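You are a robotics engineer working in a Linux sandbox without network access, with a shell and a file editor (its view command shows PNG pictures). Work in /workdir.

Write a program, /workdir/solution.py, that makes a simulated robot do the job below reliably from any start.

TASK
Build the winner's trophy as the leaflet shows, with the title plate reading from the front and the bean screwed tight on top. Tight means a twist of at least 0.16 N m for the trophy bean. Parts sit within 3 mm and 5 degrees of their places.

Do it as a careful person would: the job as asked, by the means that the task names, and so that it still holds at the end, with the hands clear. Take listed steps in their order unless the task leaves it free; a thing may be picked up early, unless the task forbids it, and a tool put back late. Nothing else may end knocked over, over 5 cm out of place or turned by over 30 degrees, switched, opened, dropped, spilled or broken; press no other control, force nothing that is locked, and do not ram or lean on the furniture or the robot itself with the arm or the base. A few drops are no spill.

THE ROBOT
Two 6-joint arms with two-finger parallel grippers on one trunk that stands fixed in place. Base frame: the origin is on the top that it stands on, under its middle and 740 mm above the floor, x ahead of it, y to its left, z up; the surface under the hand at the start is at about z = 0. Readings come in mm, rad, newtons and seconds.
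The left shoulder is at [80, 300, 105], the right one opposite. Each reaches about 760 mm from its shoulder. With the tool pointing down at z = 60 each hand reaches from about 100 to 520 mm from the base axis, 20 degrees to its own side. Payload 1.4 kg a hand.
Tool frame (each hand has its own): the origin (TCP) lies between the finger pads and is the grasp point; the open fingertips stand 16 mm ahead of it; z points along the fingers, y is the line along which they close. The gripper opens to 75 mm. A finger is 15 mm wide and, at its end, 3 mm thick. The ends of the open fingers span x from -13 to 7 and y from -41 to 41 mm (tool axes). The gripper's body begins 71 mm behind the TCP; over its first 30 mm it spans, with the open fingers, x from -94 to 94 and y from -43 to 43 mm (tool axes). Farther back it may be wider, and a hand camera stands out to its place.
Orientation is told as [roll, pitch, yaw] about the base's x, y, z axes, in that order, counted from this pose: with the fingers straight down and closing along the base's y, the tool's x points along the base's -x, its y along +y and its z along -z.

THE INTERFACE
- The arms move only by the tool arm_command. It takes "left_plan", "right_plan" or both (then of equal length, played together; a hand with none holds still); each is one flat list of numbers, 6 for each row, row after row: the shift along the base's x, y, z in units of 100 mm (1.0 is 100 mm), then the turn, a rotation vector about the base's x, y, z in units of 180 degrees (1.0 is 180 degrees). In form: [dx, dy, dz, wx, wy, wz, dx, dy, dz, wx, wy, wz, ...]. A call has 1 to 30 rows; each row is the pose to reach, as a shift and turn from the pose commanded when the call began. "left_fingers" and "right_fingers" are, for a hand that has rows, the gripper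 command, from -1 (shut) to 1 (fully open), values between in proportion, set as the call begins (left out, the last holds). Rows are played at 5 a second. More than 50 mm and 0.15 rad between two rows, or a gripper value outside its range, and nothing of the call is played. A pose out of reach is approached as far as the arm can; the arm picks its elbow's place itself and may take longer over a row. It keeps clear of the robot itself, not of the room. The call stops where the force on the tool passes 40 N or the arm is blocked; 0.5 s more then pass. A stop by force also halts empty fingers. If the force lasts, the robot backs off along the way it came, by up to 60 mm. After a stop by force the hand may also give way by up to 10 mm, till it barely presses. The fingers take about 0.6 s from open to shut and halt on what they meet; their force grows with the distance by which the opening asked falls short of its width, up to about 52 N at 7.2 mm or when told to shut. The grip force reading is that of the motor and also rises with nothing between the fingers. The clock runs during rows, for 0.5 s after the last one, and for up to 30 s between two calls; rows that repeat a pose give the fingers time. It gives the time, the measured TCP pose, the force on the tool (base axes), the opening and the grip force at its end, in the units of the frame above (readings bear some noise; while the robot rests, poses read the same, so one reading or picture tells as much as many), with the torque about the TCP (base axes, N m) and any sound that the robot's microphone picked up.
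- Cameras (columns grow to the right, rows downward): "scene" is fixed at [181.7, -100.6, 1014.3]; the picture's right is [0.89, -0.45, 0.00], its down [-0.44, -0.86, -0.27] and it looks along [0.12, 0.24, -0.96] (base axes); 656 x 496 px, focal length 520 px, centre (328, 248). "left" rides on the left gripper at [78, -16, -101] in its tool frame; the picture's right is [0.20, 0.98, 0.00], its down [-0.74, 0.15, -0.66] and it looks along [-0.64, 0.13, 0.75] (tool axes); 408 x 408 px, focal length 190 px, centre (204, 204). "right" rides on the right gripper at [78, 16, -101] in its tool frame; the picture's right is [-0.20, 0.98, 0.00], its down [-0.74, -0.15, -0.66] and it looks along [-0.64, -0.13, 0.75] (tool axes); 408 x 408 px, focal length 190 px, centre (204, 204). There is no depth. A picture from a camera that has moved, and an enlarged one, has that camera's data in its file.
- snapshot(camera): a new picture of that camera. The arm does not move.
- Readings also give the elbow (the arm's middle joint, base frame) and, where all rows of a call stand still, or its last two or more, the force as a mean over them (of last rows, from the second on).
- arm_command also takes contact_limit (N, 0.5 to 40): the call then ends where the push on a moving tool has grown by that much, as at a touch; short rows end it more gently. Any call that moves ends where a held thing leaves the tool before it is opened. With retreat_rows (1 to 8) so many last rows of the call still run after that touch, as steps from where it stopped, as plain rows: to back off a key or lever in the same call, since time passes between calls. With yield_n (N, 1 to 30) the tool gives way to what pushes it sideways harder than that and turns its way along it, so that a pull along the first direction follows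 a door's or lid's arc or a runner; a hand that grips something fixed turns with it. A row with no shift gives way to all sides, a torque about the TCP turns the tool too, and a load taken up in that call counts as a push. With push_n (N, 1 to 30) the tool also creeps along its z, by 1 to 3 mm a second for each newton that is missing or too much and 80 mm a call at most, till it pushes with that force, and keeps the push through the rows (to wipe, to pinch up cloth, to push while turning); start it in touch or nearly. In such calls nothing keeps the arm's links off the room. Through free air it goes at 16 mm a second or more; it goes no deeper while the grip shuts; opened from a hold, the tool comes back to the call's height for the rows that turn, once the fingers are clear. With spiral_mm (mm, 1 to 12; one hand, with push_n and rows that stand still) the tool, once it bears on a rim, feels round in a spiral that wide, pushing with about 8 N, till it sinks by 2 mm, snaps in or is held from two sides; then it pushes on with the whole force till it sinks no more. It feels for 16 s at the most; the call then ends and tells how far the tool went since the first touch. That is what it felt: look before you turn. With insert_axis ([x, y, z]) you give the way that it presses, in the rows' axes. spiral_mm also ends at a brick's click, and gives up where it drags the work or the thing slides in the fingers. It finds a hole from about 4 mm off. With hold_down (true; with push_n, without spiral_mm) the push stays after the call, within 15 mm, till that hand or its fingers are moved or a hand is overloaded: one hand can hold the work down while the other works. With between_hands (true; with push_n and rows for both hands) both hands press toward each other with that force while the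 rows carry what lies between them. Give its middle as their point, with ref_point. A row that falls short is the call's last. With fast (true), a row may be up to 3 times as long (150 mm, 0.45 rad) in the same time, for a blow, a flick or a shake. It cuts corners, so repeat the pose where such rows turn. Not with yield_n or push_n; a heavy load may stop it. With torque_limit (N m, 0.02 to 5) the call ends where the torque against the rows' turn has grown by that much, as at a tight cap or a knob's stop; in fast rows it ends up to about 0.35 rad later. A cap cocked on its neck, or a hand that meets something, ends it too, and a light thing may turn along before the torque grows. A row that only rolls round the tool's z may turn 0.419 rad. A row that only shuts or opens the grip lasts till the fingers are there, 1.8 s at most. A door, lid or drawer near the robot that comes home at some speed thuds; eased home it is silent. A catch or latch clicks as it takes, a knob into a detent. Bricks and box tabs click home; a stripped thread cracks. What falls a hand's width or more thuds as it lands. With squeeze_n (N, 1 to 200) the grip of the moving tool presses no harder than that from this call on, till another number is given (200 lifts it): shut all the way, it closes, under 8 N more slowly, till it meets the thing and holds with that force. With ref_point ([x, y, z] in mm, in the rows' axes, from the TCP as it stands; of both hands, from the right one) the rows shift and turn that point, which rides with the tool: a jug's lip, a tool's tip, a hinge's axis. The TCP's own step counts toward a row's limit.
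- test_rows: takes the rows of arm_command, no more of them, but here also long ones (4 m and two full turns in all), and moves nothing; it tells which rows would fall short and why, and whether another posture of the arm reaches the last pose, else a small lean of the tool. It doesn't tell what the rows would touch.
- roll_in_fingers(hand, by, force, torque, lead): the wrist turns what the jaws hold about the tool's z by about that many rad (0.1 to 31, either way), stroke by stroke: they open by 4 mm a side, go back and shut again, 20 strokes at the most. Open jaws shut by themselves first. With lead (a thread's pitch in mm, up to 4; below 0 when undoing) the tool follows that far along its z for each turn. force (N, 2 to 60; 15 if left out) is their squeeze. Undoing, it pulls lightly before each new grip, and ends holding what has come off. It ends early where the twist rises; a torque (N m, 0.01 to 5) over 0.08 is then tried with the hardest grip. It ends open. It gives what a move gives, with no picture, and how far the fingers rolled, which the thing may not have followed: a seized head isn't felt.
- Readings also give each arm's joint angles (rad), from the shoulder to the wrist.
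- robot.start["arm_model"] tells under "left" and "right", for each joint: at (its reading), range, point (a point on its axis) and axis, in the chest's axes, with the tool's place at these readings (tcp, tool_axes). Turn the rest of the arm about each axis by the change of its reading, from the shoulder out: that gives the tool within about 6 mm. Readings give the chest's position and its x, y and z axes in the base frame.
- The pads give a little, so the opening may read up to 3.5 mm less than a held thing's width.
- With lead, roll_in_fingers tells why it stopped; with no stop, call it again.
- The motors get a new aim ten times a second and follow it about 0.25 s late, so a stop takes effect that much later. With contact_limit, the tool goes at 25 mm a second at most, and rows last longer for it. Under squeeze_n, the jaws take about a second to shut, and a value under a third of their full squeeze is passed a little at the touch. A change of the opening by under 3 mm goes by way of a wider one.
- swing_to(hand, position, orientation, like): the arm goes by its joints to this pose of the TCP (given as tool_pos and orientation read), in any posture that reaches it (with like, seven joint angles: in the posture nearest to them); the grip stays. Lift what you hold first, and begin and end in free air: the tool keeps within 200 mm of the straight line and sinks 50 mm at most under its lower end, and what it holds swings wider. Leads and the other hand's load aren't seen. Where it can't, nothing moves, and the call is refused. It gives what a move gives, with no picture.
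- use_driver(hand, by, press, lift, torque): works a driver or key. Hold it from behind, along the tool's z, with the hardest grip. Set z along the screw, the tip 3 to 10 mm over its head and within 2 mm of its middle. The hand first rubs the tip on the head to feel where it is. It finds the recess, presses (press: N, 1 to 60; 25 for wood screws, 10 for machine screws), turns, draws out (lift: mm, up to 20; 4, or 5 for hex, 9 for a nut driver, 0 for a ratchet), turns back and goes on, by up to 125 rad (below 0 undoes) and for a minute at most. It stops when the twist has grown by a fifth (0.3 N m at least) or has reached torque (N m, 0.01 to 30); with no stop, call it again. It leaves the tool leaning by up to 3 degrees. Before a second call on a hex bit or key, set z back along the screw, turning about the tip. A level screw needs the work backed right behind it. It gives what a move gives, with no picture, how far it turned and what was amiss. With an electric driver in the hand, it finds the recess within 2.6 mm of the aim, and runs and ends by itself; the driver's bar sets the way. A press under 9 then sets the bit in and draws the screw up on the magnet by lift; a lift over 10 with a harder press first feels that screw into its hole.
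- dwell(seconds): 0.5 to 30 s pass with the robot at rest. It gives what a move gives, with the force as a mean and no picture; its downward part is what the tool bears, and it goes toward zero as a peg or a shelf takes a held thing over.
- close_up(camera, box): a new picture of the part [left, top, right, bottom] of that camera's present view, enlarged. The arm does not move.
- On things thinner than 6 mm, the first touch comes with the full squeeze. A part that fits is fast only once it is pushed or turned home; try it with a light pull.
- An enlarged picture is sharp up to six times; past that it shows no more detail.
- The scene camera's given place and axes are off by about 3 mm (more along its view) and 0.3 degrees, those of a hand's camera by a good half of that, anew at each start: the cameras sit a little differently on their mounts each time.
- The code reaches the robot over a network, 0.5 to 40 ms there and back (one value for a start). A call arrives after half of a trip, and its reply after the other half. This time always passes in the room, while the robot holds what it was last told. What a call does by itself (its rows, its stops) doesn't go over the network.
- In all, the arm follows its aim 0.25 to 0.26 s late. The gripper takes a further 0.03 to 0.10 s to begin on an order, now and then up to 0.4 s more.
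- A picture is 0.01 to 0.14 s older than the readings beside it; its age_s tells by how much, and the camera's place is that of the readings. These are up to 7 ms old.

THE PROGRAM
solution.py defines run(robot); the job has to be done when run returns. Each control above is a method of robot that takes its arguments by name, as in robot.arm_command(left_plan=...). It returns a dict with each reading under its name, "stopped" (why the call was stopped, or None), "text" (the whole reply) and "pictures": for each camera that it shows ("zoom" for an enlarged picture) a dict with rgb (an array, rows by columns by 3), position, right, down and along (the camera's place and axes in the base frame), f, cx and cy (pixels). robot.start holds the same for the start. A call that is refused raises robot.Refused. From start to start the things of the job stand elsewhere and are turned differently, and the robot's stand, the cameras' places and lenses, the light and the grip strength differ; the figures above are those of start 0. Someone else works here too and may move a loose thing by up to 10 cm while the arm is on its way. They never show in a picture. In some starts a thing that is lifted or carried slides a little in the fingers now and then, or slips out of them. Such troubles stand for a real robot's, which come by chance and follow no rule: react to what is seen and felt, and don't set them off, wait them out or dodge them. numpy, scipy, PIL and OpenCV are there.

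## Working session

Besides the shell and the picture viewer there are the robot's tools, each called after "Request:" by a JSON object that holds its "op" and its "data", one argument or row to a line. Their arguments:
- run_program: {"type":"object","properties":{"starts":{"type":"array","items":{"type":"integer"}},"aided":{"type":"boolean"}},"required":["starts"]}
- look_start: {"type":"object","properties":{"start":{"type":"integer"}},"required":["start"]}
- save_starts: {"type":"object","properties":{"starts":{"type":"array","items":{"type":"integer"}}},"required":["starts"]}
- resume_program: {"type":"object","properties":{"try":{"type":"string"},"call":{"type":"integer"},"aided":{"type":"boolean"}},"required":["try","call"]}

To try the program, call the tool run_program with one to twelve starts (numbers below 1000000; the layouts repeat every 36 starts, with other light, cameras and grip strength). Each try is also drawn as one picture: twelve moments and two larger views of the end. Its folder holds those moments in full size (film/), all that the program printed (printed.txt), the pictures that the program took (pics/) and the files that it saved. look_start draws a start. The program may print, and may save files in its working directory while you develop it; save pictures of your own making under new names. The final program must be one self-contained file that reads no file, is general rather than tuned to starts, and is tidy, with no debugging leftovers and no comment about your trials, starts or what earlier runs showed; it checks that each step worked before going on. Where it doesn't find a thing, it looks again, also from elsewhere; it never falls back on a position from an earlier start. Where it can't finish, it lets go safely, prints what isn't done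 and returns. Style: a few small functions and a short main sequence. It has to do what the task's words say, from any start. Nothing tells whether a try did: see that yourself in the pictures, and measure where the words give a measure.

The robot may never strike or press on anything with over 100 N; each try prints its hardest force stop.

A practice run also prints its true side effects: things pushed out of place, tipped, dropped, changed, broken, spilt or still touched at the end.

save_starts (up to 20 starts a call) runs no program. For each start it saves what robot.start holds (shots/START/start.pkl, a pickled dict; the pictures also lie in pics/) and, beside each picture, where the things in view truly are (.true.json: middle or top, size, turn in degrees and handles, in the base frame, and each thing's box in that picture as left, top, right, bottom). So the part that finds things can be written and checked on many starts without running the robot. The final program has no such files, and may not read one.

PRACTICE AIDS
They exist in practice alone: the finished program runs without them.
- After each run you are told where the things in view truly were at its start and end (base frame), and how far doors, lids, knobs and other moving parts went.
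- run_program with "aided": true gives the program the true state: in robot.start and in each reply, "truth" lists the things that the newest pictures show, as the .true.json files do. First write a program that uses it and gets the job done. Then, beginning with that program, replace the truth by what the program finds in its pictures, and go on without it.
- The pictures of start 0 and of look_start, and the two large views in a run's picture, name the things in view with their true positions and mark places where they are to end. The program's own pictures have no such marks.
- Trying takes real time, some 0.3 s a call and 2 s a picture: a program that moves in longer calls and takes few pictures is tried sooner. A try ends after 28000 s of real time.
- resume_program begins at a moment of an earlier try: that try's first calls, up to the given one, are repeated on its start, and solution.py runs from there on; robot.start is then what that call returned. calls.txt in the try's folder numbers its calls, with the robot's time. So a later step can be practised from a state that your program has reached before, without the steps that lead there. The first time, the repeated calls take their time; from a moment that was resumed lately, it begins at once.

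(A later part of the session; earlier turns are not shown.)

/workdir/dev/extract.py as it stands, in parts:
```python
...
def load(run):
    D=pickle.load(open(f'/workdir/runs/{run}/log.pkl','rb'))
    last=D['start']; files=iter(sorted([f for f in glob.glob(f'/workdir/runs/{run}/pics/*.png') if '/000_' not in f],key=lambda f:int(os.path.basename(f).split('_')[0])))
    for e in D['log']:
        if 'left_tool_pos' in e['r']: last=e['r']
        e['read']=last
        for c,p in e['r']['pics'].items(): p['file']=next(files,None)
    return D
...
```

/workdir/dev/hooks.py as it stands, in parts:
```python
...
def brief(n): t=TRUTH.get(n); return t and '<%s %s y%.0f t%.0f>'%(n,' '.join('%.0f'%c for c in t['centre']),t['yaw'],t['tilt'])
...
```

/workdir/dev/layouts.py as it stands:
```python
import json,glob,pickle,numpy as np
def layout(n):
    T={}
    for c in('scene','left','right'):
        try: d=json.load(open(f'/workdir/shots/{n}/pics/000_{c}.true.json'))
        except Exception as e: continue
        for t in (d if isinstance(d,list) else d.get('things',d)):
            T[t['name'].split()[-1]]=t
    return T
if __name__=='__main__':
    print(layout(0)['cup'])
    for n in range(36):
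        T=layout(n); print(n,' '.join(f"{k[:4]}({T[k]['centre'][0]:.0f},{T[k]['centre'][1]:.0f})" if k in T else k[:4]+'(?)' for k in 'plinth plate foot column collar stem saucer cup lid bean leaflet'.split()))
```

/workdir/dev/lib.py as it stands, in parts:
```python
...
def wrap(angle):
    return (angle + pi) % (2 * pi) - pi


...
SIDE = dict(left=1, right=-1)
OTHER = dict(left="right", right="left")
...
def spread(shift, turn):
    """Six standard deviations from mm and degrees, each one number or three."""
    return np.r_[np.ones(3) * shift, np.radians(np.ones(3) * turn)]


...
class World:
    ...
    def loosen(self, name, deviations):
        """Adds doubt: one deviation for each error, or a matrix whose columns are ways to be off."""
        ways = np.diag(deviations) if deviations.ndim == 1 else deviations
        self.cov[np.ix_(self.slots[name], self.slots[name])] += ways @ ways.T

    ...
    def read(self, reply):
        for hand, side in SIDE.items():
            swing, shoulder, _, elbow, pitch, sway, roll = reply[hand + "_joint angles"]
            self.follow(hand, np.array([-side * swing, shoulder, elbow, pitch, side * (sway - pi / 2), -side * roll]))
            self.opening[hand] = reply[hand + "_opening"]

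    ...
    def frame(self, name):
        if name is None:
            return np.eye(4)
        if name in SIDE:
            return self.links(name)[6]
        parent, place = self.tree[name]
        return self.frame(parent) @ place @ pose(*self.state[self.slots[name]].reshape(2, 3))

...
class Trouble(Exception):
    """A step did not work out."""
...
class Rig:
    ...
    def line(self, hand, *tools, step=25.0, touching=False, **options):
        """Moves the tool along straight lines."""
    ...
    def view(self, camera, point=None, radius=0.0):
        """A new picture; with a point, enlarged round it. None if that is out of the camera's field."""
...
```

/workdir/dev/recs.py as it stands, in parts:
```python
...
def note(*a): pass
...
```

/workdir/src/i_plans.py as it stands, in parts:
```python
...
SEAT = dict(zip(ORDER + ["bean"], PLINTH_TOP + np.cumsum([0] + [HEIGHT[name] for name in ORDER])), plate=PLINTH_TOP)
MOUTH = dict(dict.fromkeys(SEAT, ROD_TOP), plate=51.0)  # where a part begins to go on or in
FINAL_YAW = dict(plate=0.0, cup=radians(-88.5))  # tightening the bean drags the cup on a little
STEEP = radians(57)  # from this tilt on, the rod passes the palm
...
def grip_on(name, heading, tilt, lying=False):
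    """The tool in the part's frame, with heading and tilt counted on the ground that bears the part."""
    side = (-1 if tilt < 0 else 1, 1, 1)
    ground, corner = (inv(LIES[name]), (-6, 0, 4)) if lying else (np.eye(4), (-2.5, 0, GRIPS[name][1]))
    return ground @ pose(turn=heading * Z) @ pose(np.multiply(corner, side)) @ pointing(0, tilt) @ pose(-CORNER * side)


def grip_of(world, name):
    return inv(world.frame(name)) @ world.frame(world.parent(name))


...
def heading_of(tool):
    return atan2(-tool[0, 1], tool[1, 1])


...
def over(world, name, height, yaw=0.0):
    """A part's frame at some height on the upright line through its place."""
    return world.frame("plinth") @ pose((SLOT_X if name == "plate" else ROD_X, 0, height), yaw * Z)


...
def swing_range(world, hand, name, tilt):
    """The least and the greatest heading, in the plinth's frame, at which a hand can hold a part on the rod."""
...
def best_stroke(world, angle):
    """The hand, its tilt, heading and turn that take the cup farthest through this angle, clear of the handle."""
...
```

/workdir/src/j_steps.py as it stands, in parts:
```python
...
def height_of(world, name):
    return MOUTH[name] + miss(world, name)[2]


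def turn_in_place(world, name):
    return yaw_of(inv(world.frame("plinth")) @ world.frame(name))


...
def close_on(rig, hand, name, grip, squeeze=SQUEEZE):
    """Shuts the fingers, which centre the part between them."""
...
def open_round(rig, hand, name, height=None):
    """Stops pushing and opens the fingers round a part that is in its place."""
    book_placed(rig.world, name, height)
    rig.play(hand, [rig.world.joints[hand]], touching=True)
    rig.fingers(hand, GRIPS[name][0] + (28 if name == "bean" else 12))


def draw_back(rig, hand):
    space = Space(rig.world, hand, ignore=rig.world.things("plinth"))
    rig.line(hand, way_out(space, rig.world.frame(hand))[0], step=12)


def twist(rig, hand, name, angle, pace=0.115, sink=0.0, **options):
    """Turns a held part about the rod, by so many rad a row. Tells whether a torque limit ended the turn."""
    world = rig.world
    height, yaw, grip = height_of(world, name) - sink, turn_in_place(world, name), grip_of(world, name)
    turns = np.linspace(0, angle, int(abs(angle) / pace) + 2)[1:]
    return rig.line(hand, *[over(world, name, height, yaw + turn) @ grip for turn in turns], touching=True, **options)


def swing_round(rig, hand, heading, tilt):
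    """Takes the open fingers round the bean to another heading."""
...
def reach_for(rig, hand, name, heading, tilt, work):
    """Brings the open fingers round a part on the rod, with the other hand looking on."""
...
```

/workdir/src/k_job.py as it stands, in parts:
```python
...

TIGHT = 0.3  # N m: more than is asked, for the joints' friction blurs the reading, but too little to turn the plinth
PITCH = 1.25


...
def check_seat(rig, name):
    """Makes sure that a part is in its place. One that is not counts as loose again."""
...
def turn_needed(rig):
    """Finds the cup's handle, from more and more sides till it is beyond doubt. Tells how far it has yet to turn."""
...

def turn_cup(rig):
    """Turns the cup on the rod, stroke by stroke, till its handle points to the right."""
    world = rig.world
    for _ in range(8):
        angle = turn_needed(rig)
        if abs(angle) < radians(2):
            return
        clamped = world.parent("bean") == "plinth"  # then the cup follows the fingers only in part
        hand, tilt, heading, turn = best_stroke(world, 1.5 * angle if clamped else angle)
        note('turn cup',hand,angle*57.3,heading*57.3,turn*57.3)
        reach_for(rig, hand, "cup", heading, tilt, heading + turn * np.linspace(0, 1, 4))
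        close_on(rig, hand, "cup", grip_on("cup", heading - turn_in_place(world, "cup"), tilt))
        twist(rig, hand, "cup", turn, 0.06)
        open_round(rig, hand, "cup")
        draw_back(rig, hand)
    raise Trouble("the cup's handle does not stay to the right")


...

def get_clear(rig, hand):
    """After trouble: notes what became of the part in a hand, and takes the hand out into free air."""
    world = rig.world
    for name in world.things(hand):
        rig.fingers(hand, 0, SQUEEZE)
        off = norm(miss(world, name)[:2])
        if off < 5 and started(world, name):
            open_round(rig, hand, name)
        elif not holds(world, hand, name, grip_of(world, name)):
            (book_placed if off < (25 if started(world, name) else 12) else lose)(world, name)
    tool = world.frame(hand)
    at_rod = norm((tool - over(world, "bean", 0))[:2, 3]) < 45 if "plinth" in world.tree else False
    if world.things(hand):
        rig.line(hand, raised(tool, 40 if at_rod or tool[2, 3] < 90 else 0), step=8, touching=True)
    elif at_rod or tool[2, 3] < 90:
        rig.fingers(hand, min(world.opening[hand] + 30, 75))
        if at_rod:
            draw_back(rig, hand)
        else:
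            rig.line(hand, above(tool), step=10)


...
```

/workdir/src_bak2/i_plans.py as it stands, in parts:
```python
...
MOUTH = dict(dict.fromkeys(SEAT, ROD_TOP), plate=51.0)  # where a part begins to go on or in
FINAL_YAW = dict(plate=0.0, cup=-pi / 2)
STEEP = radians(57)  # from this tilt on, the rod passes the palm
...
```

```bash
cd /workdir; export OMP_NUM_THREADS=1; cat > dev/turns.py <<'EOF'
import pickle,sys,glob,numpy as np
keys=set()
for d in sorted(glob.glob('runs/04[0-7]_*')):
    try: L=pickle.load(open(d+'/log.pkl','rb'))['log']
    except Exception: continue
    rows=[];S={};pl=-90;extra=[]
    for e in L:
        T={t['name'].split()[-1]:t for t in e['r'].get('truth') or []}; S.update(T); keys|=set(e['r'])
        pl=T.get('plinth',{}).get('yaw',pl); b=T.get('bean')
        if b and 225<b['centre'][2]<240 and b['tilt']<12: rows.append((e['n'],b['yaw']-pl,b['centre'][2])); extra.append((e,dict(S)))
    if len(rows)<10: continue
    a=np.array(rows); dy=(np.diff(a[:,1])+300)%360-300; y=-np.r_[0,np.cumsum(dy)]
    if y[-1]<1400: continue
    k=np.argmax(y>1452); e,S=extra[k]; S0=extra[k-1][1]; h='left' if 'left_plan' in e['args'] else 'right'
    c=lambda n:np.array(S0[n]['centre'])
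    print(d[5:8],d[-3:],'DRAG' if y[-1]>1520 else '    ','%4.0f>%4.0f>%4.0f'%(y[k-1],y[k],y[-1]),h[0],'F',np.round(e['r'].get(h+'_mean force',e['r'][h+'_contact_force'])),'op',extra[k-1][0]['r'][h+'_opening'],'lid',(c('lid')-c('bean'))[:2],c('lid')[2],S0['lid']['tilt'],'yaw %4.0f'%(S0['lid']['yaw']),'cup',S0['cup']['tilt'])
print(sorted(k for k in keys if not k.startswith(('left_','right_'))))
EOF
python dev/turns.py | sed 's/\. / /g; s/\.\]/]/g; s/\.0 / /g'
```

```text
042 175 DRAG 1355>1470>1588 l F [-4  0  0] op 22.1 lid [ 1 -1] 192 0 yaw  118 cup 0
042 176      1373>1466>1470 l F [-8  4 -8] op 22.7 lid [0 1] 192 0 yaw  130 cup 0
042 177      1409>1474>1475 r F [ 0 -4  0] op 27.6 lid [1 0] 193 0 yaw   51 cup 0
042 178 DRAG 1403>1522>1598 r F [-0 -5 -4] op 22.1 lid [ 1 -1] 192 0 yaw   -7 cup 0
042 179      1376>1472>1472 r F [0 2 2] op 26.2 lid [1 0] 192 0 yaw  178 cup 0
042 180      1441>1468>1472 l F [-1  4 -0] op 24.8 lid [0 1] 192 0 yaw  125 cup 0
042 181      1371>1470>1471 r F [1 2 4] op 25.8 lid [0 1] 192 0 yaw  -11 cup 0
042 182      1384>1455>1473 l F [-3 -1 -1] op 27.4 lid [0 1] 192 0 yaw  111 cup 0
042 183      1382>1470>1470 r F [-2  0 -0] op 25.9 lid [-1  0] 192 0 yaw -132 cup 0
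042 184      1436>1473>1474 r F [0 3 2] op 22.6 lid [0 1] 192 0 yaw  -56 cup 0
042 185 DRAG 1345>1457>1581 r F [-0 -5 -0] op 28.8 lid [1 0] 192 0 yaw -113 cup 0
042 186      1381>1458>1458 l F [2 0 2] op 25 lid [0 0] 192 0 yaw -134 cup 0
043 177      1419>1454>1459 r F [-3 -1 -1] op 24.3 lid [0 1] 192 0 yaw   51 cup 0
043 178      1404>1479>1479 r F [1 3 2] op 22.4 lid [1 0] 192 0 yaw   -7 cup 0
043 185      1351>1458>1471 r F [0 2 4] op 28.5 lid [1 0] 192 0 yaw -109 cup 0
043 187      1378>1466>1468 l F [ 3 -3  3] op 22 lid [0 1] 192 0 yaw  160 cup 0
043 188      1430>1457>1472 r F [-3 -1 -4] op 23.5 lid [-1 -1] 192 0 yaw  -58 cup 0
043 190      1419>1466>1472 l F [ 3 -3  3] op 27.2 lid [-1  0] 192 0 yaw -156 cup 0
043 192 DRAG 1370>1475>1573 l F [-5 -1  0] op 28.1 lid [1 0] 192 0 yaw   -5 cup 0
043 193      1444>1456>1459 l F [-1  2  0] op 27.2 lid [ 0 -1] 192 0 yaw  -55 cup 0
043 194      1358>1455>1460 l F [-2 -0 -2] op 22.6 lid [1 0] 192 0 yaw  -25 cup 0
043 195      1377>1462>1469 r F [0 2 1] op 25.6 lid [1 0] 192 0 yaw  -71 cup 0
045 188      1425>1458>1470 r F [-1 -2 -0] op 23.5 lid [ 0 -1] 192 0 yaw   83 cup 0
045 189      1399>1462>1465 l F [ 4 -1  3] op 25.9 lid [-1  0] 192 0 yaw  170 cup 0
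045 196 DRAG 1370>1482>1581 r F [-0 -6 -0] op 22.4 lid [-1  1] 192 0 yaw -153 cup 0
045 197      1399>1473>1474 r F [1 3 3] op 21.7 lid [-1  0] 192 0 yaw  150 cup 0
045 198      1377>1469>1466 r F [0 3 2] op 25.6 lid [1 0] 192 0 yaw  180 cup 0
045 199      1422>1461>1469 r F [-0 -2  1] op 20.9 lid [0 1] 192 0 yaw -116 cup 0
045 200      1399>1459>1460 r F [-1  2  0] op 20.9 lid [-1  0] 192 0 yaw  -54 cup 0
045 201      1415>1474>1474 r F [-0 -0  0] op 21.5 lid [1 0] 192 0 yaw  -36 cup 0
045 202      1363>1467>1469 l F [3 0 3] op 27.1 lid [1 0] 192 0 yaw -136 cup 0
045 203 DRAG 1368>1457>1588 l F [-4 -0  0] op 26.5 lid [0 1] 192 0 yaw  154 cup 0
045 204      1427>1456>1470 r F [-2 -2  0] op 24 lid [0 1] 192 0 yaw  -34 cup 0
047 217      1452>1461>1467 r F [-1 -2  1] op 28.1 lid [0 1] 192 0 yaw  -10 cup 0
047 218 DRAG 1424>1525>1595 l F [ 0 -1  1] op 22.4 lid [1 0] 192 0 yaw  110 cup 0
047 219 DRAG 1385>1498>1588 r F [-0 -4 -4] op 25.7 lid [1 0] 192 0 yaw -116 cup 0
047 220      1370>1473>1482 l F [-3 -0 -0] op 26.5 lid [1 0] 192 0 yaw  -58 cup 0
047 221      1434>1467>1472 r F [3 4 6] op 24.2 lid [1 0] 192 0 yaw -111 cup 0
047 222      1362>1464>1477 l F [-2 -2  0] op 27 lid [-1  0] 192 0 yaw -131 cup 0
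047 223      1371>1462>1473 l F [-3  1  0] op 22.4 lid [1 0] 192 0 yaw  158 cup 0
047 224 DRAG 1439>1552>1595 r F [ 1 -3 -0] op 21 lid [1 0] 192 0 yaw   81 cup 0
047 225      1400>1462>1471 l F [3 0 2] op 25.6 lid [0 0] 192 0 yaw  171 cup 0
047 226      1396>1463>1477 r F [-2  1  0] op 22.3 lid [-1  0] 192 0 yaw   24 cup 0
047 227      1399>1464>1472 r F [1 1 1] op 22.3 lid [1 0] 192 0 yaw  160 cup 0
047 228      1371>1462>1472 l F [-6  1 -1] op 30 lid [1 0] 192 0 yaw   -5 cup 0
['1.00 times; it has an f, cx and cy of its own', '1.02 times; it has an f, cx and cy of its own', '1.03 times; it has an f, cx and cy of its own', '1.09 times; it has an f, cx and cy of its own', '1.11 times; it has an f, cx and cy of its own', '1.12 times; it has an f, cx and cy of its own', '1.13 times; it has an f, cx and cy of its own', '1.16 times; it has an f, cx and cy of its own', '1.17 times; it has an f, cx and cy of its own', '1.18 times; it has an f, cx and cy of its own', '1.19 times; it has an f, cx and cy of its own', '1.20 times; it has an f, cx and cy of its own', '1.22 times; it has an f, cx and cy of its own', '1.23 times; it has an f, cx and cy of its own', '1.24 times; it has an f, cx and cy of its own', '1.25 times; it has an f, cx and cy of its own', '1.26 times; it has an f, cx and cy of its own', '1.27 times; it has an f, cx and cy of its own', '1.28 times; it has an f, cx and cy of its own', '1.29 times; it has an f, cx and cy of its own', '1.30 times; it has an f, cx and cy of its own', '1.31 times; it has an f, cx and cy of its own', '1.32 times; it has an f, cx and cy of its own', '1.33 times; it has an f, cx and cy of its own', '1.34 times; it has an f, cx and cy of its own', '1.36 times; it has an f, cx and cy of its own', '1.37 times; it has an f, cx and cy of its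 own', '1.38 times; it has an f, cx and cy of its own', '1.39 times; it has an f, cx and cy of its own', '1.40 times; it has an f, cx and cy of its own', '1.41 times; it has an f, cx and cy of its own', '1.42 times; it has an f, cx and cy of its own', '1.43 times; it has an f, cx and cy of its own', '1.44 times; it has an f, cx and cy of its own', '1.45 times; it has an f, cx and cy of its own', '1.46 times; it has an f, cx and cy of its own', '1.47 times; it has an f, cx and cy of its own', '1.48 times; it has an f, cx and cy of its own', '1.49 times; it has an f, cx and cy of its own', '1.50 times; it has an f, cx and cy of its own', '1.51 times; it has an f, cx and cy of its own', '1.52 times; it has an f, cx and cy of its own', '1.53 times; it has an f, cx and cy of its own', '1.54 times; it has an f, cx and cy of its own', '1.55 times; it has an f, cx and cy of its own', '1.56 times; it has an f, cx and cy of its own', '1.57 times; it has an f, cx and cy of its own', '1.58 times; it has an f, cx and cy of its own', '1.59 times; it has an f, cx and cy of its own', '1.60 times; it has an f, cx and cy of its own', '1.61 times; it has an f, cx and cy of its own', '1.62 times; it has an f, cx and cy of its own', '1.63 times; it has an f, cx and cy of its own', '1.64 times; it has an f, cx and cy of its own', '1.66 times; it has an f, cx and cy of its own', '1.67 times; it has an f, cx and cy of its own', '1.68 times; it has an f, cx and cy of its own', '1.69 times; it has an f, cx and cy of its own', '1.70 times; it has an f, cx and cy of its own', '1.71 times; it has an f, cx and cy of its own', '1.72 times; it has an f, cx and cy of its own', '1.73 times; it has an f, cx and cy of its own', '1.74 times; it has an f, cx and cy of its own', '1.75 times; it has an f, cx and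 cy of its own', '1.76 times; it has an f, cx and cy of its own', '1.77 times; it has an f, cx and cy of its own', '1.78 times; it has an f, cx and cy of its own', '1.79 times; it has an f, cx and cy of its own', '1.80 times; it has an f, cx and cy of its own', '1.81 times; it has an f, cx and cy of its own', '1.82 times; it has an f, cx and cy of its own', '1.83 times; it has an f, cx and cy of its own', '1.84 times; it has an f, cx and cy of its own', '1.85 times; it has an f, cx and cy of its own', '1.86 times; it has an f, cx and cy of its own', '1.87 times; it has an f, cx and cy of its own', '1.88 times; it has an f, cx and cy of its own', '1.89 times; it has an f, cx and cy of its own', '1.90 times; it has an f, cx and cy of its own', '1.91 times; it has an f, cx and cy of its own', '1.92 times; it has an f, cx and cy of its own', '1.93 times; it has an f, cx and cy of its own', '1.94 times; it has an f, cx and cy of its own', '1.95 times; it has an f, cx and cy of its own', '1.96 times; it has an f, cx and cy of its own', '1.97 times; it has an f, cx and cy of its own', '1.98 times; it has an f, cx and cy of its own', '1.99 times; it has an f, cx and cy of its own', '2.00 times; it has an f, cx and cy of its own', '2.01 times; it has an f, cx and cy of its own', '2.02 times; it has an f, cx and cy of its own', '2.03 times; it has an f, cx and cy of its own', '2.04 times; it has an f, cx and cy of its own', '2.05 times; it has an f, cx and cy of its own', '2.06 times; it has an f, cx and cy of its own', '2.07 times; it has an f, cx and cy of its own', '2.08 times; it has an f, cx and cy of its own', '2.09 times; it has an f, cx and cy of its own', '2.10 times; it has an f, cx and cy of its own', '2.11 times; it has an f, cx and cy of its own', '2.12 times; it has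 an f, cx and cy of its own', '2.13 times; it has an f, cx and cy of its own', '2.14 times; it has an f, cx and cy of its own', '2.15 times; it has an f, cx and cy of its own', '2.16 times; it has an f, cx and cy of its own', '2.17 times; it has an f, cx and cy of its own', '2.18 times; it has an f, cx and cy of its own', '2.19 times; it has an f, cx and cy of its own', '2.21 times; it has an f, cx and cy of its own', '2.22 times; it has an f, cx and cy of its own', '2.23 times; it has an f, cx and cy of its own', '2.24 times; it has an f, cx and cy of its own', '2.25 times; it has an f, cx and cy of its own', '2.26 times; it has an f, cx and cy of its own', '2.27 times; it has an f, cx and cy of its own', '2.28 times; it has an f, cx and cy of its own', '2.29 times; it has an f, cx and cy of its own', '2.31 times; it has an f, cx and cy of its own', '2.32 times; it has an f, cx and cy of its own', '2.33 times; it has an f, cx and cy of its own', '2.34 times; it has an f, cx and cy of its own', '2.36 times; it has an f, cx and cy of its own', '2.37 times; it has an f, cx and cy of its own', '2.38 times; it has an f, cx and cy of its own', '2.39 times; it has an f, cx and cy of its own', '2.40 times; it has an f, cx and cy of its own', '2.41 times; it has an f, cx and cy of its own', '2.43 times; it has an f, cx and cy of its own', '2.44 times; it has an f, cx and cy of its own', '2.46 times; it has an f, cx and cy of its own', '2.47 times; it has an f, cx and cy of its own', '2.49 times; it has an f, cx and cy of its own', '2.50 times; it has an f, cx and cy of its own', '2.52 times; it has an f, cx and cy of its own', '2.53 times; it has an f, cx and cy of its own', '2.55 times; it has an f, cx and cy of its own', '2.57 times; it has an f, cx and cy of its own', '2.58 times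; it has an f, cx and cy of its own', '2.60 times; it has an f, cx and cy of its own', '2.61 times; it has an f, cx and cy of its own', '2.62 times; it has an f, cx and cy of its own', '2.63 times; it has an f, cx and cy of its own', '2.65 times; it has an f, cx and cy of its own', '2.67 times; it has an f, cx and cy of its own', '2.68 times; it has an f, cx and cy of its own', '2.69 times; it has an f, cx and cy of its own', '2.70 times; it has an f, cx and cy of its own', '2.71 times; it has an f, cx and cy of its own', '2.72 times; it has an f, cx and cy of its own', '2.74 times; it has an f, cx and cy of its own', '2.76 times; it has an f, cx and cy of its own', '2.78 times; it has an f, cx and cy of its own', '2.79 times; it has an f, cx and cy of its own', '2.80 times; it has an f, cx and cy of its own', '2.81 times; it has an f, cx and cy of its own', '2.83 times; it has an f, cx and cy of its own', '2.85 times; it has an f, cx and cy of its own', '2.87 times; it has an f, cx and cy of its own', '2.88 times; it has an f, cx and cy of its own', '2.89 times; it has an f, cx and cy of its own', '2.91 times; it has an f, cx and cy of its own', '2.93 times; it has an f, cx and cy of its own', '2.94 times; it has an f, cx and cy of its own', '2.96 times; it has an f, cx and cy of its own', '2.97 times; it has an f, cx and cy of its own', '2.98 times; it has an f, cx and cy of its own', '3.00 times; it has an f, cx and cy of its own', '3.02 times; it has an f, cx and cy of its own', '3.04 times; it has an f, cx and cy of its own', '3.05 times; it has an f, cx and cy of its own', '3.06 times; it has an f, cx and cy of its own', '3.07 times; it has an f, cx and cy of its own', '3.08 times; it has an f, cx and cy of its own', '3.09 times; it has an f, cx and cy of its own',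 '3.10 times; it has an f, cx and cy of its own', '3.11 times; it has an f, cx and cy of its own', '3.12 times; it has an f, cx and cy of its own', '3.14 times; it has an f, cx and cy of its own', '3.15 times; it has an f, cx and cy of its own', '3.16 times; it has an f, cx and cy of its own', '3.18 times; it has an f, cx and cy of its own', '3.19 times; it has an f, cx and cy of its own', '3.20 times; it has an f, cx and cy of its own', '3.21 times; it has an f, cx and cy of its own', '3.22 times; it has an f, cx and cy of its own', '3.24 times; it has an f, cx and cy of its own', '3.25 times; it has an f, cx and cy of its own', '3.26 times; it has an f, cx and cy of its own', '3.29 times; it has an f, cx and cy of its own', '3.30 times; it has an f, cx and cy of its own', '3.32 times; it has an f, cx and cy of its own', '3.33 times; it has an f, cx and cy of its own', '3.34 times; it has an f, cx and cy of its own', '3.36 times; it has an f, cx and cy of its own', '3.37 times; it has an f, cx and cy of its own', '3.40 times; it has an f, cx and cy of its own', '3.43 times; it has an f, cx and cy of its own', '3.44 times; it has an f, cx and cy of its own', '3.46 times; it has an f, cx and cy of its own', '3.49 times; it has an f, cx and cy of its own', '3.52 times; it has an f, cx and cy of its own', '3.54 times; it has an f, cx and cy of its own', '3.55 times; it has an f, cx and cy of its own', '3.58 times; it has an f, cx and cy of its own', '3.59 times; it has an f, cx and cy of its own', '3.61 times; it has an f, cx and cy of its own', '3.62 times; it has an f, cx and cy of its own', '3.64 times; it has an f, cx and cy of its own', '3.65 times; it has an f, cx and cy of its own', '3.66 times; it has an f, cx and cy of its own', '3.67 times; it has an f, cx and cy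 of its own', '3.68 times; it has an f, cx and cy of its own', '3.71 times; it has an f, cx and cy of its own', '3.73 times; it has an f, cx and cy of its own', '3.74 times; it has an f, cx and cy of its own', '3.78 times; it has an f, cx and cy of its own', '3.79 times; it has an f, cx and cy of its own', '3.81 times; it has an f, cx and cy of its own', '3.84 times; it has an f, cx and cy of its own', '3.85 times; it has an f, cx and cy of its own', '3.89 times; it has an f, cx and cy of its own', '3.90 times; it has an f, cx and cy of its own', '3.92 times; it has an f, cx and cy of its own', '3.93 times; it has an f, cx and cy of its own', '3.96 times; it has an f, cx and cy of its own', '4.00 times; it has an f, cx and cy of its own', '4.02 times; it has an f, cx and cy of its own', '4.04 times; it has an f, cx and cy of its own', '4.08 times; it has an f, cx and cy of its own', '4.10 times; it has an f, cx and cy of its own', '4.12 times; it has an f, cx and cy of its own', '4.13 times; it has an f, cx and cy of its own', '4.16 times; it has an f, cx and cy of its own', '4.17 times; it has an f, cx and cy of its own', '4.20 times; it has an f, cx and cy of its own', '4.21 times; it has an f, cx and cy of its own', '4.24 times; it has an f, cx and cy of its own', '4.25 times; it has an f, cx and cy of its own', '4.28 times; it has an f, cx and cy of its own', '4.29 times; it has an f, cx and cy of its own', '4.31 times; it has an f, cx and cy of its own', '4.34 times; it has an f, cx and cy of its own', '4.35 times; it has an f, cx and cy of its own', '4.39 times; it has an f, cx and cy of its own', '4.43 times; it has an f, cx and cy of its own', '4.44 times; it has an f, cx and cy of its own', '4.46 times; it has an f, cx and cy of its own', '4.48 times; it has an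 f, cx and cy of its own', '4.53 times; it has an f, cx and cy of its own', '4.58 times; it has an f, cx and cy of its own', '4.62 times; it has an f, cx and cy of its own', '4.64 times; it has an f, cx and cy of its own', '4.65 times; it has an f, cx and cy of its own', '4.68 times; it has an f, cx and cy of its own', '4.69 times; it has an f, cx and cy of its own', '4.72 times; it has an f, cx and cy of its own', '4.74 times; it has an f, cx and cy of its own', '4.75 times; it has an f, cx and cy of its own', '4.79 times; it has an f, cx and cy of its own', '4.80 times; it has an f, cx and cy of its own', '4.86 times; it has an f, cx and cy of its own', '4.91 times; it has an f, cx and cy of its own', '4.92 times; it has an f, cx and cy of its own', '4.93 times; it has an f, cx and cy of its own', '4.96 times; it has an f, cx and cy of its own', '4.98 times; it has an f, cx and cy of its own', '5.01 times; it has an f, cx and cy of its own', '5.04 times; it has an f, cx and cy of its own', '5.05 times; it has an f, cx and cy of its own', '5.09 times; it has an f, cx and cy of its own', '5.10 times; it has an f, cx and cy of its own', '5.11 times; it has an f, cx and cy of its own', '5.12 times; it has an f, cx and cy of its own', '5.13 times; it has an f, cx and cy of its own', '5.16 times; it has an f, cx and cy of its own', '5.17 times; it has an f, cx and cy of its own', '5.21 times; it has an f, cx and cy of its own', '5.22 times; it has an f, cx and cy of its own', '5.23 times; it has an f, cx and cy of its own', '5.29 times; it has an f, cx and cy of its own', '5.30 times; it has an f, cx and cy of its own', '5.37 times; it has an f, cx and cy of its own', '5.38 times; it has an f, cx and cy of its own', '5.44 times; it has an f, cx and cy of its own', '5.45 times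; it has an f, cx and cy of its own', '5.47 times; it has an f, cx and cy of its own', '5.51 times; it has an f, cx and cy of its own', '5.56 times; it has an f, cx and cy of its own', '5.57 times; it has an f, cx and cy of its own', '5.59 times; it has an f, cx and cy of its own', '5.61 times; it has an f, cx and cy of its own', '5.64 times; it has an f, cx and cy of its own', '5.67 times; it has an f, cx and cy of its own', '5.70 times; it has an f, cx and cy of its own', '5.75 times; it has an f, cx and cy of its own', '5.77 times; it has an f, cx and cy of its own', '5.81 times; it has an f, cx and cy of its own', '5.83 times; it has an f, cx and cy of its own', '5.84 times; it has an f, cx and cy of its own', '5.86 times; it has an f, cx and cy of its own', '5.90 times; it has an f, cx and cy of its own', '5.91 times; it has an f, cx and cy of its own', '5.96 times; it has an f, cx and cy of its own', '5.98 times; it has an f, cx and cy of its own', '6.00 times; it has an f, cx and cy of its own', '6.02 times; it has an f, cx and cy of its own', 'chest axes', 'chest position', 'every row is in reach', 'heard', 'left hand out of reach, approached as far as the arm can', 'left hand would fall short', "left joints allow a turn about the tool's z of", 'pics', 'right hand would fall short', "right joints allow a turn about the tool's z of", 'stopped', 'stopped in row 10 (right hand)', 'stopped in row 11 (left hand)', 'stopped in row 11 (right hand)', 'stopped in row 12 (left hand)', 'stopped in row 12 (right hand)', 'stopped in row 14 (right hand)', 'stopped in row 15 (left hand)', 'stopped in row 15 (right hand)', 'stopped in row 16 (left hand)', 'stopped in row 16 (right hand)', 'stopped in row 17 (left hand)', 'stopped in row 17 (right hand)', 'stopped in row 18 (left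 hand)', 'stopped in row 19 (left hand)', 'stopped in row 19 (right hand)', 'stopped in row 2 (left hand)', 'stopped in row 2 (right hand)', 'stopped in row 20 (right hand)', 'stopped in row 21 (right hand)', 'stopped in row 23 (right hand)', 'stopped in row 24 (right hand)', 'stopped in row 3 (left hand)', 'stopped in row 3 (right hand)', 'stopped in row 4 (left hand)', 'stopped in row 4 (right hand)', 'stopped in row 5 (left hand)', 'stopped in row 5 (right hand)', 'stopped in row 6 (left hand)', 'stopped in row 6 (right hand)', 'stopped in row 7 (left hand)', 'stopped in row 7 (right hand)', 'stopped in row 8 (left hand)', 'stopped in row 9 (left hand)', 'stopped in row 9 (right hand)', 'taken', 'time', 'truth']
```

```bash
cd /workdir; export OMP_NUM_THREADS=1; grep -h "heard" runs/04[2357]_*/notes.txt | cut -d' ' -f2- | cut -c1-60 | sort | uniq -c; grep -n "def book_placed" -A10 src/*.py | cut -c1-160; grep -n "FINAL_YAW" src/*.py | cut -c1-170
python - <<'EOF'
p='/workdir/src/k_job.py'; s=open(p).read()
a=s.index('def turn_cup(rig):'); b=s.index('def get_clear(')
new='''def turn_cup(rig, lead=radians(1)):
    """Turns the cup till its handle points to the right, but for a lead. Tells how far it has then yet to turn."""
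    world = rig.world
    for _ in range(8):
        angle = turn_needed(rig)
        if abs(angle + lead) < radians(2):
            return angle
        hand, tilt, heading, turn = best_stroke(world, angle + lead)
        note('turn cup',hand,angle*57.3,lead*57.3,heading*57.3,turn*57.3)
        reach_for(rig, hand, "cup", heading, tilt, heading + turn * np.linspace(0, 1, 4))
        close_on(rig, hand, "cup", grip_on("cup", heading - turn_in_place(world, "cup"), tilt))
        twist(rig, hand, "cup", turn, 0.06)
        open_round(rig, hand, "cup")
        draw_back(rig, hand)
    raise Trouble("the cup's handle does not stay to the right")


def reach_for_bean(rig):
    """Brings the hand with the widest swing to the bean. Gives that hand, and its least and greatest heading."""
    world = rig.world
    hand = max(SIDE, key=lambda hand: np.ptp(swing_range(world, hand, "bean", BEAN_TILT)))
    low, high = swing_range(world, hand, "bean", BEAN_TILT)
    reach_for(rig, hand, "bean", (low + high) / 2, BEAN_TILT, np.linspace(low, high, 5))
    return hand, low, high


def grip_bean(rig, hand, heading, squeeze=200):
    swing_round(rig, hand, heading, BEAN_TILT)
    close_on(rig, hand, "bean", grip_on("bean", heading - turn_in_place(rig.world, "bean"), BEAN_TILT), squeeze)


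def leave_bean(rig, hand, heading):
    swing_round(rig, hand, heading, BEAN_TILT)
    draw_back(rig, hand)


def wrench(rig, hand, stroke):
    """Turns the held bean on by small steps, till the twist on it lasts. Tells whether it came to that."""
    world, felt = rig.world, []
    height, yaw, grip = height_of(world, "bean"), turn_in_place(world, "bean"), grip_of(world, "bean")
    for turn in np.arange(0.035, stroke, 0.035):
        rig.line(hand, over(world, "bean", height, yaw - turn) @ grip, touching=True)
        felt.append(rig.reply[hand + "_moment"][2])
        if sum(felt[-2:]) / 2 > TIGHT:
            note('felt',*felt)
            return True
    note('felt',*felt)
    return False


def screw_tight(rig):
    """Runs the bean down with a light grip till it meets resistance, and goes on from there with a hard one."""
    hand, low, high = reach_for_bean(rig)
    hard, height = False, height_of(rig.world, "bean")
    for turns in np.arange(high - low, 14 * pi, high - low) / (2 * pi):
        grip_bean(rig, hand, high, 200 if hard else 20)
        stopped = wrench(rig, hand, high - low) if hard else twist(rig, hand, "bean", low - high, torque_limit=0.2)
        note('stroke',hard,stopped,'turned %.0f'%(wrap(high-heading_of(inv(rig.world.frame('plinth'))@rig.world.frame(hand)))*57.3),rig.reply[hand+'_moment'][2],brief('bean'),brief('cup'),brief('plinth'))
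        open_round(rig, hand, "bean", max(height - PITCH * turns, SEAT["bean"]))
        if hard and stopped:
            return leave_bean(rig, hand, (low + high) / 2)
        hard = stopped or turns > 4.5
    raise Trouble("the bean does not get tight")


def slacken(rig):
    """Undoes the bean by most of a turn, which frees the parts under it."""
    hand, low, high = reach_for_bean(rig)
    for _ in np.arange(0, 1.5 * pi, high - low):
        grip_bean(rig, hand, low)
        twist(rig, hand, "bean", high - low, 0.08)
        note('undo',rig.reply[hand+'_moment'][2],brief('bean'),brief('cup'),brief('plinth'))
        open_round(rig, hand, "bean", SEAT["bean"] + PITCH / 2)
    leave_bean(rig, hand, (low + high) / 2)


def finish_off(rig):
    """Tightens the bean. If that drags the cup out of line, it is done anew with the cup set back by as much."""
    world, before, after = rig.world, 0.0, 0.0
    for attempt in range(5):
        if attempt:
            slacken(rig)
            before = turn_cup(rig, after - before)
        screw_tight(rig)
        world.loosen("plinth", spread((1.5, 1.5, 0), (0, 0, 1.5)))
        world.loosen("bean", spread(1, (0, 0, 25)))
        check_seat(rig, "bean")
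        if height_of(world, "bean") > SEAT["bean"] + 4:
            raise Trouble("the bean jams before it is down")
        after = turn_needed(rig)
        if abs(after) < radians(3.5):
            return
    raise Trouble("tightening drags the cup out of line")


'''
s=s[:a]+new+s[b:]
s=s.replace('''TIGHT = 0.3  # N m: more than is asked, for the joints' friction blurs the reading, but too little to turn the plinth
PITCH = 1.25
''','''TIGHT = 0.45  # N m: more than is asked, for the joints' friction adds to the reading, but too little to turn the plinth
PITCH = 1.25
BEAN_TILT = radians(45)
''')
open(p,'w').write(s)
p='/workdir/src/i_plans.py'; s=open(p).read()
s=s.replace('FINAL_YAW = dict(plate=0.0, cup=radians(-88.5))  # tightening the bean drags the cup on a little','FINAL_YAW = dict(plate=0.0, cup=-pi / 2)')
open(p,'w').write(s)
EOF
sed -n 255,276p src/j_steps.py | cut -c1-160; grep -n "def turn_needed" -A17 src/k_job.py | tail -5 | cut -c1-160
```

```text
      4 !! heard thud
src/j_steps.py:34:def book_placed(world, name, height=None):
src/j_steps.py-35-    height = np.clip(height or height_of(world, name), SEAT[name], SEAT[name] + 6 * (name == "bean"))
src/j_steps.py-36-    place = inv(world.frame("plinth")) @ over(world, name, height, 0 if name == "plate" else turn_in_place(world, name))
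src/j_steps.py-37-    world.put(name, "plinth", place, spread((0.4, 0.5, 0.8), (1, 1, 0.3) if name == "plate" else (0.3, 0.3, 3)))
src/j_steps.py-38-
src/j_steps.py-39-
src/j_steps.py-40-def holds(world, hand, name, grip):
src/j_steps.py-41-    width = width_in(name, grip)
src/j_steps.py-42-    return max(width - 6, 1.2) < world.opening[hand] < width + (11 if name == "bean" else 4)
src/j_steps.py-43-
src/j_steps.py-44-
src/i_plans.py:8:FINAL_YAW = dict(plate=0.0, cup=radians(-88.5))  # tightening the bean drags the cup on a little
src/i_plans.py:133:    right = [FINAL_YAW[name] + heading_of(grip)] if name in FINAL_YAW else []
src/i_plans.py:186:        for room, grip in grips_at(world, hand, name, radians(tilt))[:None if lying or name in FINAL_YAW else 1]:
src/k_job.py:69:            return wrap(FINAL_YAW["cup"] - yaw)
def swing_round(rig, hand, heading, tilt):
    """Takes the open fingers round the bean to another heading."""
    world = rig.world
    tool, line = inv(world.frame("plinth")) @ world.frame(hand), over(world, "bean", height_of(world, "bean"))
    angle = wrap(heading_of(tool) - heading)
    turns = np.linspace(angle, 0, int(abs(angle) / 0.115) + 2)[1:]
    rig.line(hand, *[line @ grip_on("bean", heading + turn, tilt) for turn in turns])


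def reach_for(rig, hand, name, heading, tilt, work):
    """Brings the open fingers round a part on the rod, with the other hand looking on."""
    world = rig.world
    tool = over(world, name, height_of(world, name)) @ grip_on(name, heading, tilt)
    work = [over(world, name, SEAT[name]) @ grip_on(name, turned, tilt) for turned in work]
    work += [standoff(world, hand, end) for end in (tool, work[-1])]
    open_to(rig, hand, opening_for(name))
    approach(rig, hand, standoff(world, hand, tool), work)
    watch(rig, OTHER[hand], name, work)
    for camera in (OTHER[hand], hand):
        rig.measure(camera, name, also=["plinth"])
    rig.line(hand, over(world, name, height_of(world, name)) @ grip_on(name, heading, tilt), step=8)

69-            world.put("cup", "plinth", pose((ROD_X, 0, SEAT["cup"]), yaw * Z), spread((0.4, 0.5, 0.8), (0.3, 0.3, 3)))
70-            return wrap(FINAL_YAW["cup"] - yaw)
71-    raise Trouble("the cup's handle is not seen clearly")
72-
73-
```

```bash
cd /workdir; export OMP_NUM_THREADS=1; python - <<'EOF'
p='/workdir/src/k_job.py'; s=open(p).read()
s=s.replace('max(height - PITCH * turns, SEAT["bean"])','height - PITCH * turns')
s=s.replace('''    low, high = swing_range(world, hand, "bean", BEAN_TILT)
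''','''    low, high = swing_range(world, hand, "bean", BEAN_TILT)
    if high - low < 0.2:
        raise Trouble("neither hand has room to turn the bean")
''')
open(p,'w').write(s)
EOF
cat > dev/probe.py <<'EOF'
_build_in2=build_in
def probe(rig):
    world = rig.world
    note('FINAL',*[brief(n) for n in ('plinth','plate','cup','lid','bean')])
    if not TRUTH: return
    hand, low, high = reach_for_bean(rig); mid=high-0.3
    grip_bean(rig, hand, mid)
    height, yaw, grip = height_of(world, 'bean'), turn_in_place(world, 'bean'), grip_of(world, 'bean')
    first=None; out=[]
    for k in range(0,22):
        rig.line(hand, over(world,'bean',height,yaw-0.04*k)@grip, touching=True)
        m=rig.reply[hand+'_moment'][2]
        rig.view(OTHER[hand]); b,p=TRUTH['bean']['yaw'],TRUTH['plinth']['yaw']; first=first or (b,p)
        out.append('%.2f/%d/%d'%(m,round(np.degrees(wrap(radians(b-first[0])))),p-first[1]))
        if abs(p-first[1])>=2: break
    note('PROBE',*out)
    open_round(rig, hand, 'bean'); leave_bean(rig, hand, (low+high)/2)
def build_in(rig,name):
    _build_in2(rig,name)
    if name=='bean':
        try: probe(rig)
        except Trouble as t: note('probe trouble',t)
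EOF
dev/build.sh dev/hooks.py dev/probe.py dev/full.py; python -m pyflakes dev/lib.py 2>/dev/null | grep -v -E "'(note|brief|force)'" | head; cat dev/dryall.sh; sed -n 1,30p dev/dry.py | cut -c1-200
```

```text
#!/bin/bash
cd /workdir; export OMP_NUM_THREADS=1; cat src/[a-z]_*.py > dev/lib.py
timeout 1200 python dev/dry.py $(seq 0 2 35) > tmp/d0.txt 2>&1 & timeout 1200 python dev/dry.py $(seq 1 2 35) > tmp/d1.txt 2>&1; wait; cat tmp/d0.txt tmp/d1.txt | sort -n
"""kinematic dry run of solution.py's steps: python dev/dry.py N [N ...]"""
import sys,pickle,time,os,glob,traceback; sys.path.insert(0,'/workdir/dev')
import numpy as np
from layouts import layout
np.set_printoptions(precision=2,suppress=True,linewidth=170)
G={}; exec(compile(open('/workdir/dev/lib.py').read(),'/workdir/dev/lib.py','exec'),G); globals().update({k:v for k,v in G.items() if not k.startswith('__')})
VERB=os.environ.get('V'); EV=[]
G.update(note=lambda *a: print(*a) if VERB else None,force=lambda *a:0,TRUTH={},brief=lambda n:'',print=lambda *a: EV.append('P:'+str(a[0])),DEBUG=False)
def fit(view,name,needed=.6):
    return .9 if len(outline(view,name)[0])>=12 else 0.
G['fit']=fit
G['handle_votes']=lambda v: 10.*(np.arange(360)==round(G['turn_in_place'](v.world,'cup')*57.296)%360)
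class Dry:
    class Refused(Exception): pass
    def __init__(s,n):
        s.start=pickle.load(open(f'/workdir/shots/{n}/start.pkl','rb')); s.r={k:v for k,v in s.start.items() if k!='pictures'}; s.t=0; s.pics=0; s.turn=0; s.calls=0; s.worst=(99,)
    def arm_command(s,**k):
        h='left' if 'left_plan' in k else 'right'; rig=s.rig; w=rig.world; rows=np.reshape(k[h+'_plan'],(-1,6)); assert len(rows)<=30; s.t+=len(rows)*.2+.5; s.calls+=1
        old=s.r[h+'_joint angles']; q=rig.drives[h].aim+rig.drives[h].lead*BACKLASH; d=SIDE[h]; s.r[h+'_joint angles']=[-d*q[0],q[1],0,q[2],q[3],d*q[4]+pi/2,-d*q[5]]
        if h+'_fingers' in k:
            o=(k[h+'_fingers']+1)*37.5
            if o==0:
                n=min((n for n in GRIPS if n in w.tree),key=lambda n:norm(carry(w.frame(n),(0,0,GRIPS[n][1]+8))-w.frame(h)[:3,3])); o=width_in(n,inv(w.frame(n))@w.frame(h))-1
            s.r[h+'_opening']=o
        s.r['stopped']=None
        if 'torque_limit' in k:
            s.turn+=1
            if s.turn>1: s.r['stopped']='torque'; s.r[h+'_joint angles']=old
        return dict(s.r)
    def test_rows(s,**k): return {}
```

```bash
cd /workdir; export OMP_NUM_THREADS=1; sed -n 31,80p dev/dry.py | cut -c1-220 > tmp/rest.txt; sed -e "s/^        s.r\['stopped'\]=None/        s.r['stopped']=None; s.r[h+'_moment']=[0,0,0.6 if s.calls%7>4 else 0.2]/" -e "s/^class Dry:/_tn=G['turn_needed']; _st=G['screw_tight']; FL=[0,0]\ndef st(rig):\n    _st(rig); FL[0]+=1; FL[1]=FL[0]==1\ndef tn(rig):\n    a=_tn(rig)+0.4*FL[1]; FL[1]=0; return a\nG['turn_needed']=tn; G['screw_tight']=st\nclass Dry:/" dev/dry.py > dev/dry2.py; time V=1 timeout 200 python dev/dry2.py 8 2>&1 | grep -v -E "^(inspect|closed|handle|LAG)" | tail -22 | cut -c1-150
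```

```text
at -4 [-0. -0. -4.] 0
pushed [ -0.  -0. -18.] 0
seen {'saucer', 'plinth'} [ -0.  -0. -18.] sd [10.98 10.98 10.12] in hand [0. 0. 0. 0. 0. 0.]
low [-0. -0. 10.] 0
seat [-0. -0. -2.] 0
===== cup left tilt 42 ends 0.0 heading -92
seen {'cup', 'plinth'} [ 0. -0. 22.] sd [11.74 10.65 10.58] in hand [0. 0. 0. 0. 0. 0.]
seen {'cup', 'plinth'} [ 0. -0.  5.] sd [11.72 10.66 10.65] in hand [0. 0. 0. 0. 0. 0.]
at -4 [ 0. -0. -4.] 0
pushed [  0.  -0. -18.] 0
seen {'cup', 'plinth'} [  0.  -0. -18.] sd [11.71 10.77 10.78] in hand [0. 0. 0. 0. 0. 0.]
low [ 0. -0. 10.] 0
seat [-0.  0. -2.] 0
===== lid right tilt 35 ends 0.0 heading 46
seen {'lid', 'cup', 'plinth'} [-0. -0. 22.] sd [10.87 10.81  9.94] in hand [0. 0. 0. 0. 0. 0.]
seen {'lid', 'cup', 'plinth'} [-0. -0.  5.] sd [10.85 10.82 10.01] in hand [0. 0. 0. 0. 0. 0.]
at -4 [-0. -0. -4.] 0
pushed [ -0.  -0. -18.] 0
seen {'lid', 'cup'} [ -0.  -0. -18.] sd [10.88 10.87 10.14] in hand [0. 0. 0. 0. 0. 0.]
low [ 0.01  0.01 10.19] 0
seat [-0. -0. -2.] 0
8 sim 331s calls 172 pics 74 cpu 22s FAIL:bean:unknown@
real	0m22.811s
user	0m22.325s
sys	0m0.153s
```

```bash
cd /workdir; cat tmp/rest.txt | cut -c1-250
```

```text
    def snapshot(s,camera): s.pics+=1; return dict(pictures={camera:s.start['pictures'][camera]})
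    def close_up(s,camera,box):
        p=s.start['pictures'][camera]; k=p['rgb'].shape[1]/(box[2]-box[0]); s.pics+=1
        return dict(pictures={'zoom':dict(p,f=p['f']*k,cx=(p['cx']-box[0])*k,cy=(p['cy']-box[1])*k)})
def put_truth(w,T,sp=spread((1,1,.1),(.1,.1,1))):
    for n,t in T.items():
        yaw=radians(t['yaw']+(90 if n in('plinth','plate','rest','leaflet') else 0)); F=pose([*t['centre'][:2],8 if n=='plate' else 0],yaw*Z)
        w.put(n,None,F@pose(-10*X) if n=='cup' else F,sp); w.found.add(n)
    if 'rest' in T: w.put('plate','rest',pose(8*Z),spread((.3,.7,.2),(.1,1,.2)))
CUR=['']
def logged(fn,text):
    f=G[fn]
    def g(*a,**k):
        t=text(*a,**k)
        if t: EV.append(t)
        return f(*a,**k)
    G[fn]=g
logged('put_down',lambda rig,h,n:'relay:'+n); logged('best_stroke',lambda w,a:'cupturn%.0f'%(a*57.3))
logged('lower',lambda rig,h,n,yaw,way:way[-1][0]-SEAT[n]>12 and 'high:%s/%.0f'%(n,way[-1][0]-SEAT[n]))
_p=Rig.play
def play(s,hand,way,*a,**k):
    w=s.world
    if not k.get('touching') and not a and sys._getframe(1).f_code.co_name=='travel':
        sp=Space(w,hand,floor=0); m=min(sp.room(j) for x,y in zip([w.joints[hand],*way],way) for j in in_steps(hand,x,y))
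        if m<6:
            j=min((j for x,y in zip([w.joints[hand],*way],way) for j in in_steps(hand,x,y)),key=sp.room); fr=w.links(hand,j); hb=hand_bodies(hand,fr[6],sp.opening); L=link_bodies(fr)
            c={n:clearance(hb+L[1:],w.bodies([n])) for n in w.things() if w.parent(n)!=hand}; c['self']=clearance(hb,L[:2])-7; c['other']=clearance(hb+L[1:],sp.other)-14
            EV.append('tight:%s/%.0f(%s,%s,start %.0f end %.0f)'%(CUR[0],m,min(c,key=c.get),sys._getframe(2).f_code.co_name,sp.room(w.joints[hand]),sp.room(way[-1])))
    return _p(s,hand,way,*a,**k)
Rig.play=play
def setup(n):
    r=Dry(n); rig=r.rig=Rig(r); w=rig.world; put_truth(w,layout(n))
    w.found.add('leaflet')
    for h in SIDE: rise(rig,h)
    return r,rig
if __name__=='__main__':
  for n in map(int,sys.argv[1:]):
    t0=time.time(); EV.clear(); r,rig=setup(n); w=rig.world
    for name in ['plate']+ORDER+['bean']:
        CUR[0]=name
        try:
            if name not in w.tree: raise Trouble('unknown')
            build_in(rig,name)
        except Exception as e:
            tb=traceback.extract_tb(e.__traceback__); EV.append('FAIL:%s:%s@%s'%(name,e,'>'.join(f.name for f in tb[1:5])))
            if VERB: traceback.print_exc()
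            w.put(name,'plinth',inv(w.frame('plinth'))@over(w,name,SEAT[name],FINAL_YAW.get(name,0)),spread(1,1))
            for h in SIDE: rig.play(h,[rest_posture(h)])
    print(n,'sim %.0fs calls %d pics %d cpu %.0fs'%(r.t,r.calls,r.pics,time.time()-t0),' '.join(dict.fromkeys(EV)),flush=True)
```

```bash
cd /workdir; export OMP_NUM_THREADS=1; (V=1 timeout 200 python dev/dry2.py 2 2>&1 | grep -v -E "^(inspect|closed|handle|LAG)" | tail -18 | cut -c1-150)
```

```text
stroke False True turned 0 0.6   
felt 0.2 0.2 0.6 0.6
stroke True True turned 8 0.6   
undo 0.2   
undo 0.2   
undo 0.6   
turn cup left -1.0000736613927395 21.91992633860726 -55.93567659443521 20.91985267721452
stroke False True turned 0 0.6   
felt 0.2 0.6 0.6
stroke True True turned 6 0.6   
undo 0.2   
undo 0.2   
undo 0.6   
turn cup right -22.00162055064052 0.0 65.34372349809247 -22.00162055064052
stroke False True turned 0 0.2   
felt 0.6 0.6
stroke True True turned 4 0.6   
2 sim 627s calls 325 pics 113 cpu 40s cupturn145 cupturn19 cupturn21 cupturn-22
```

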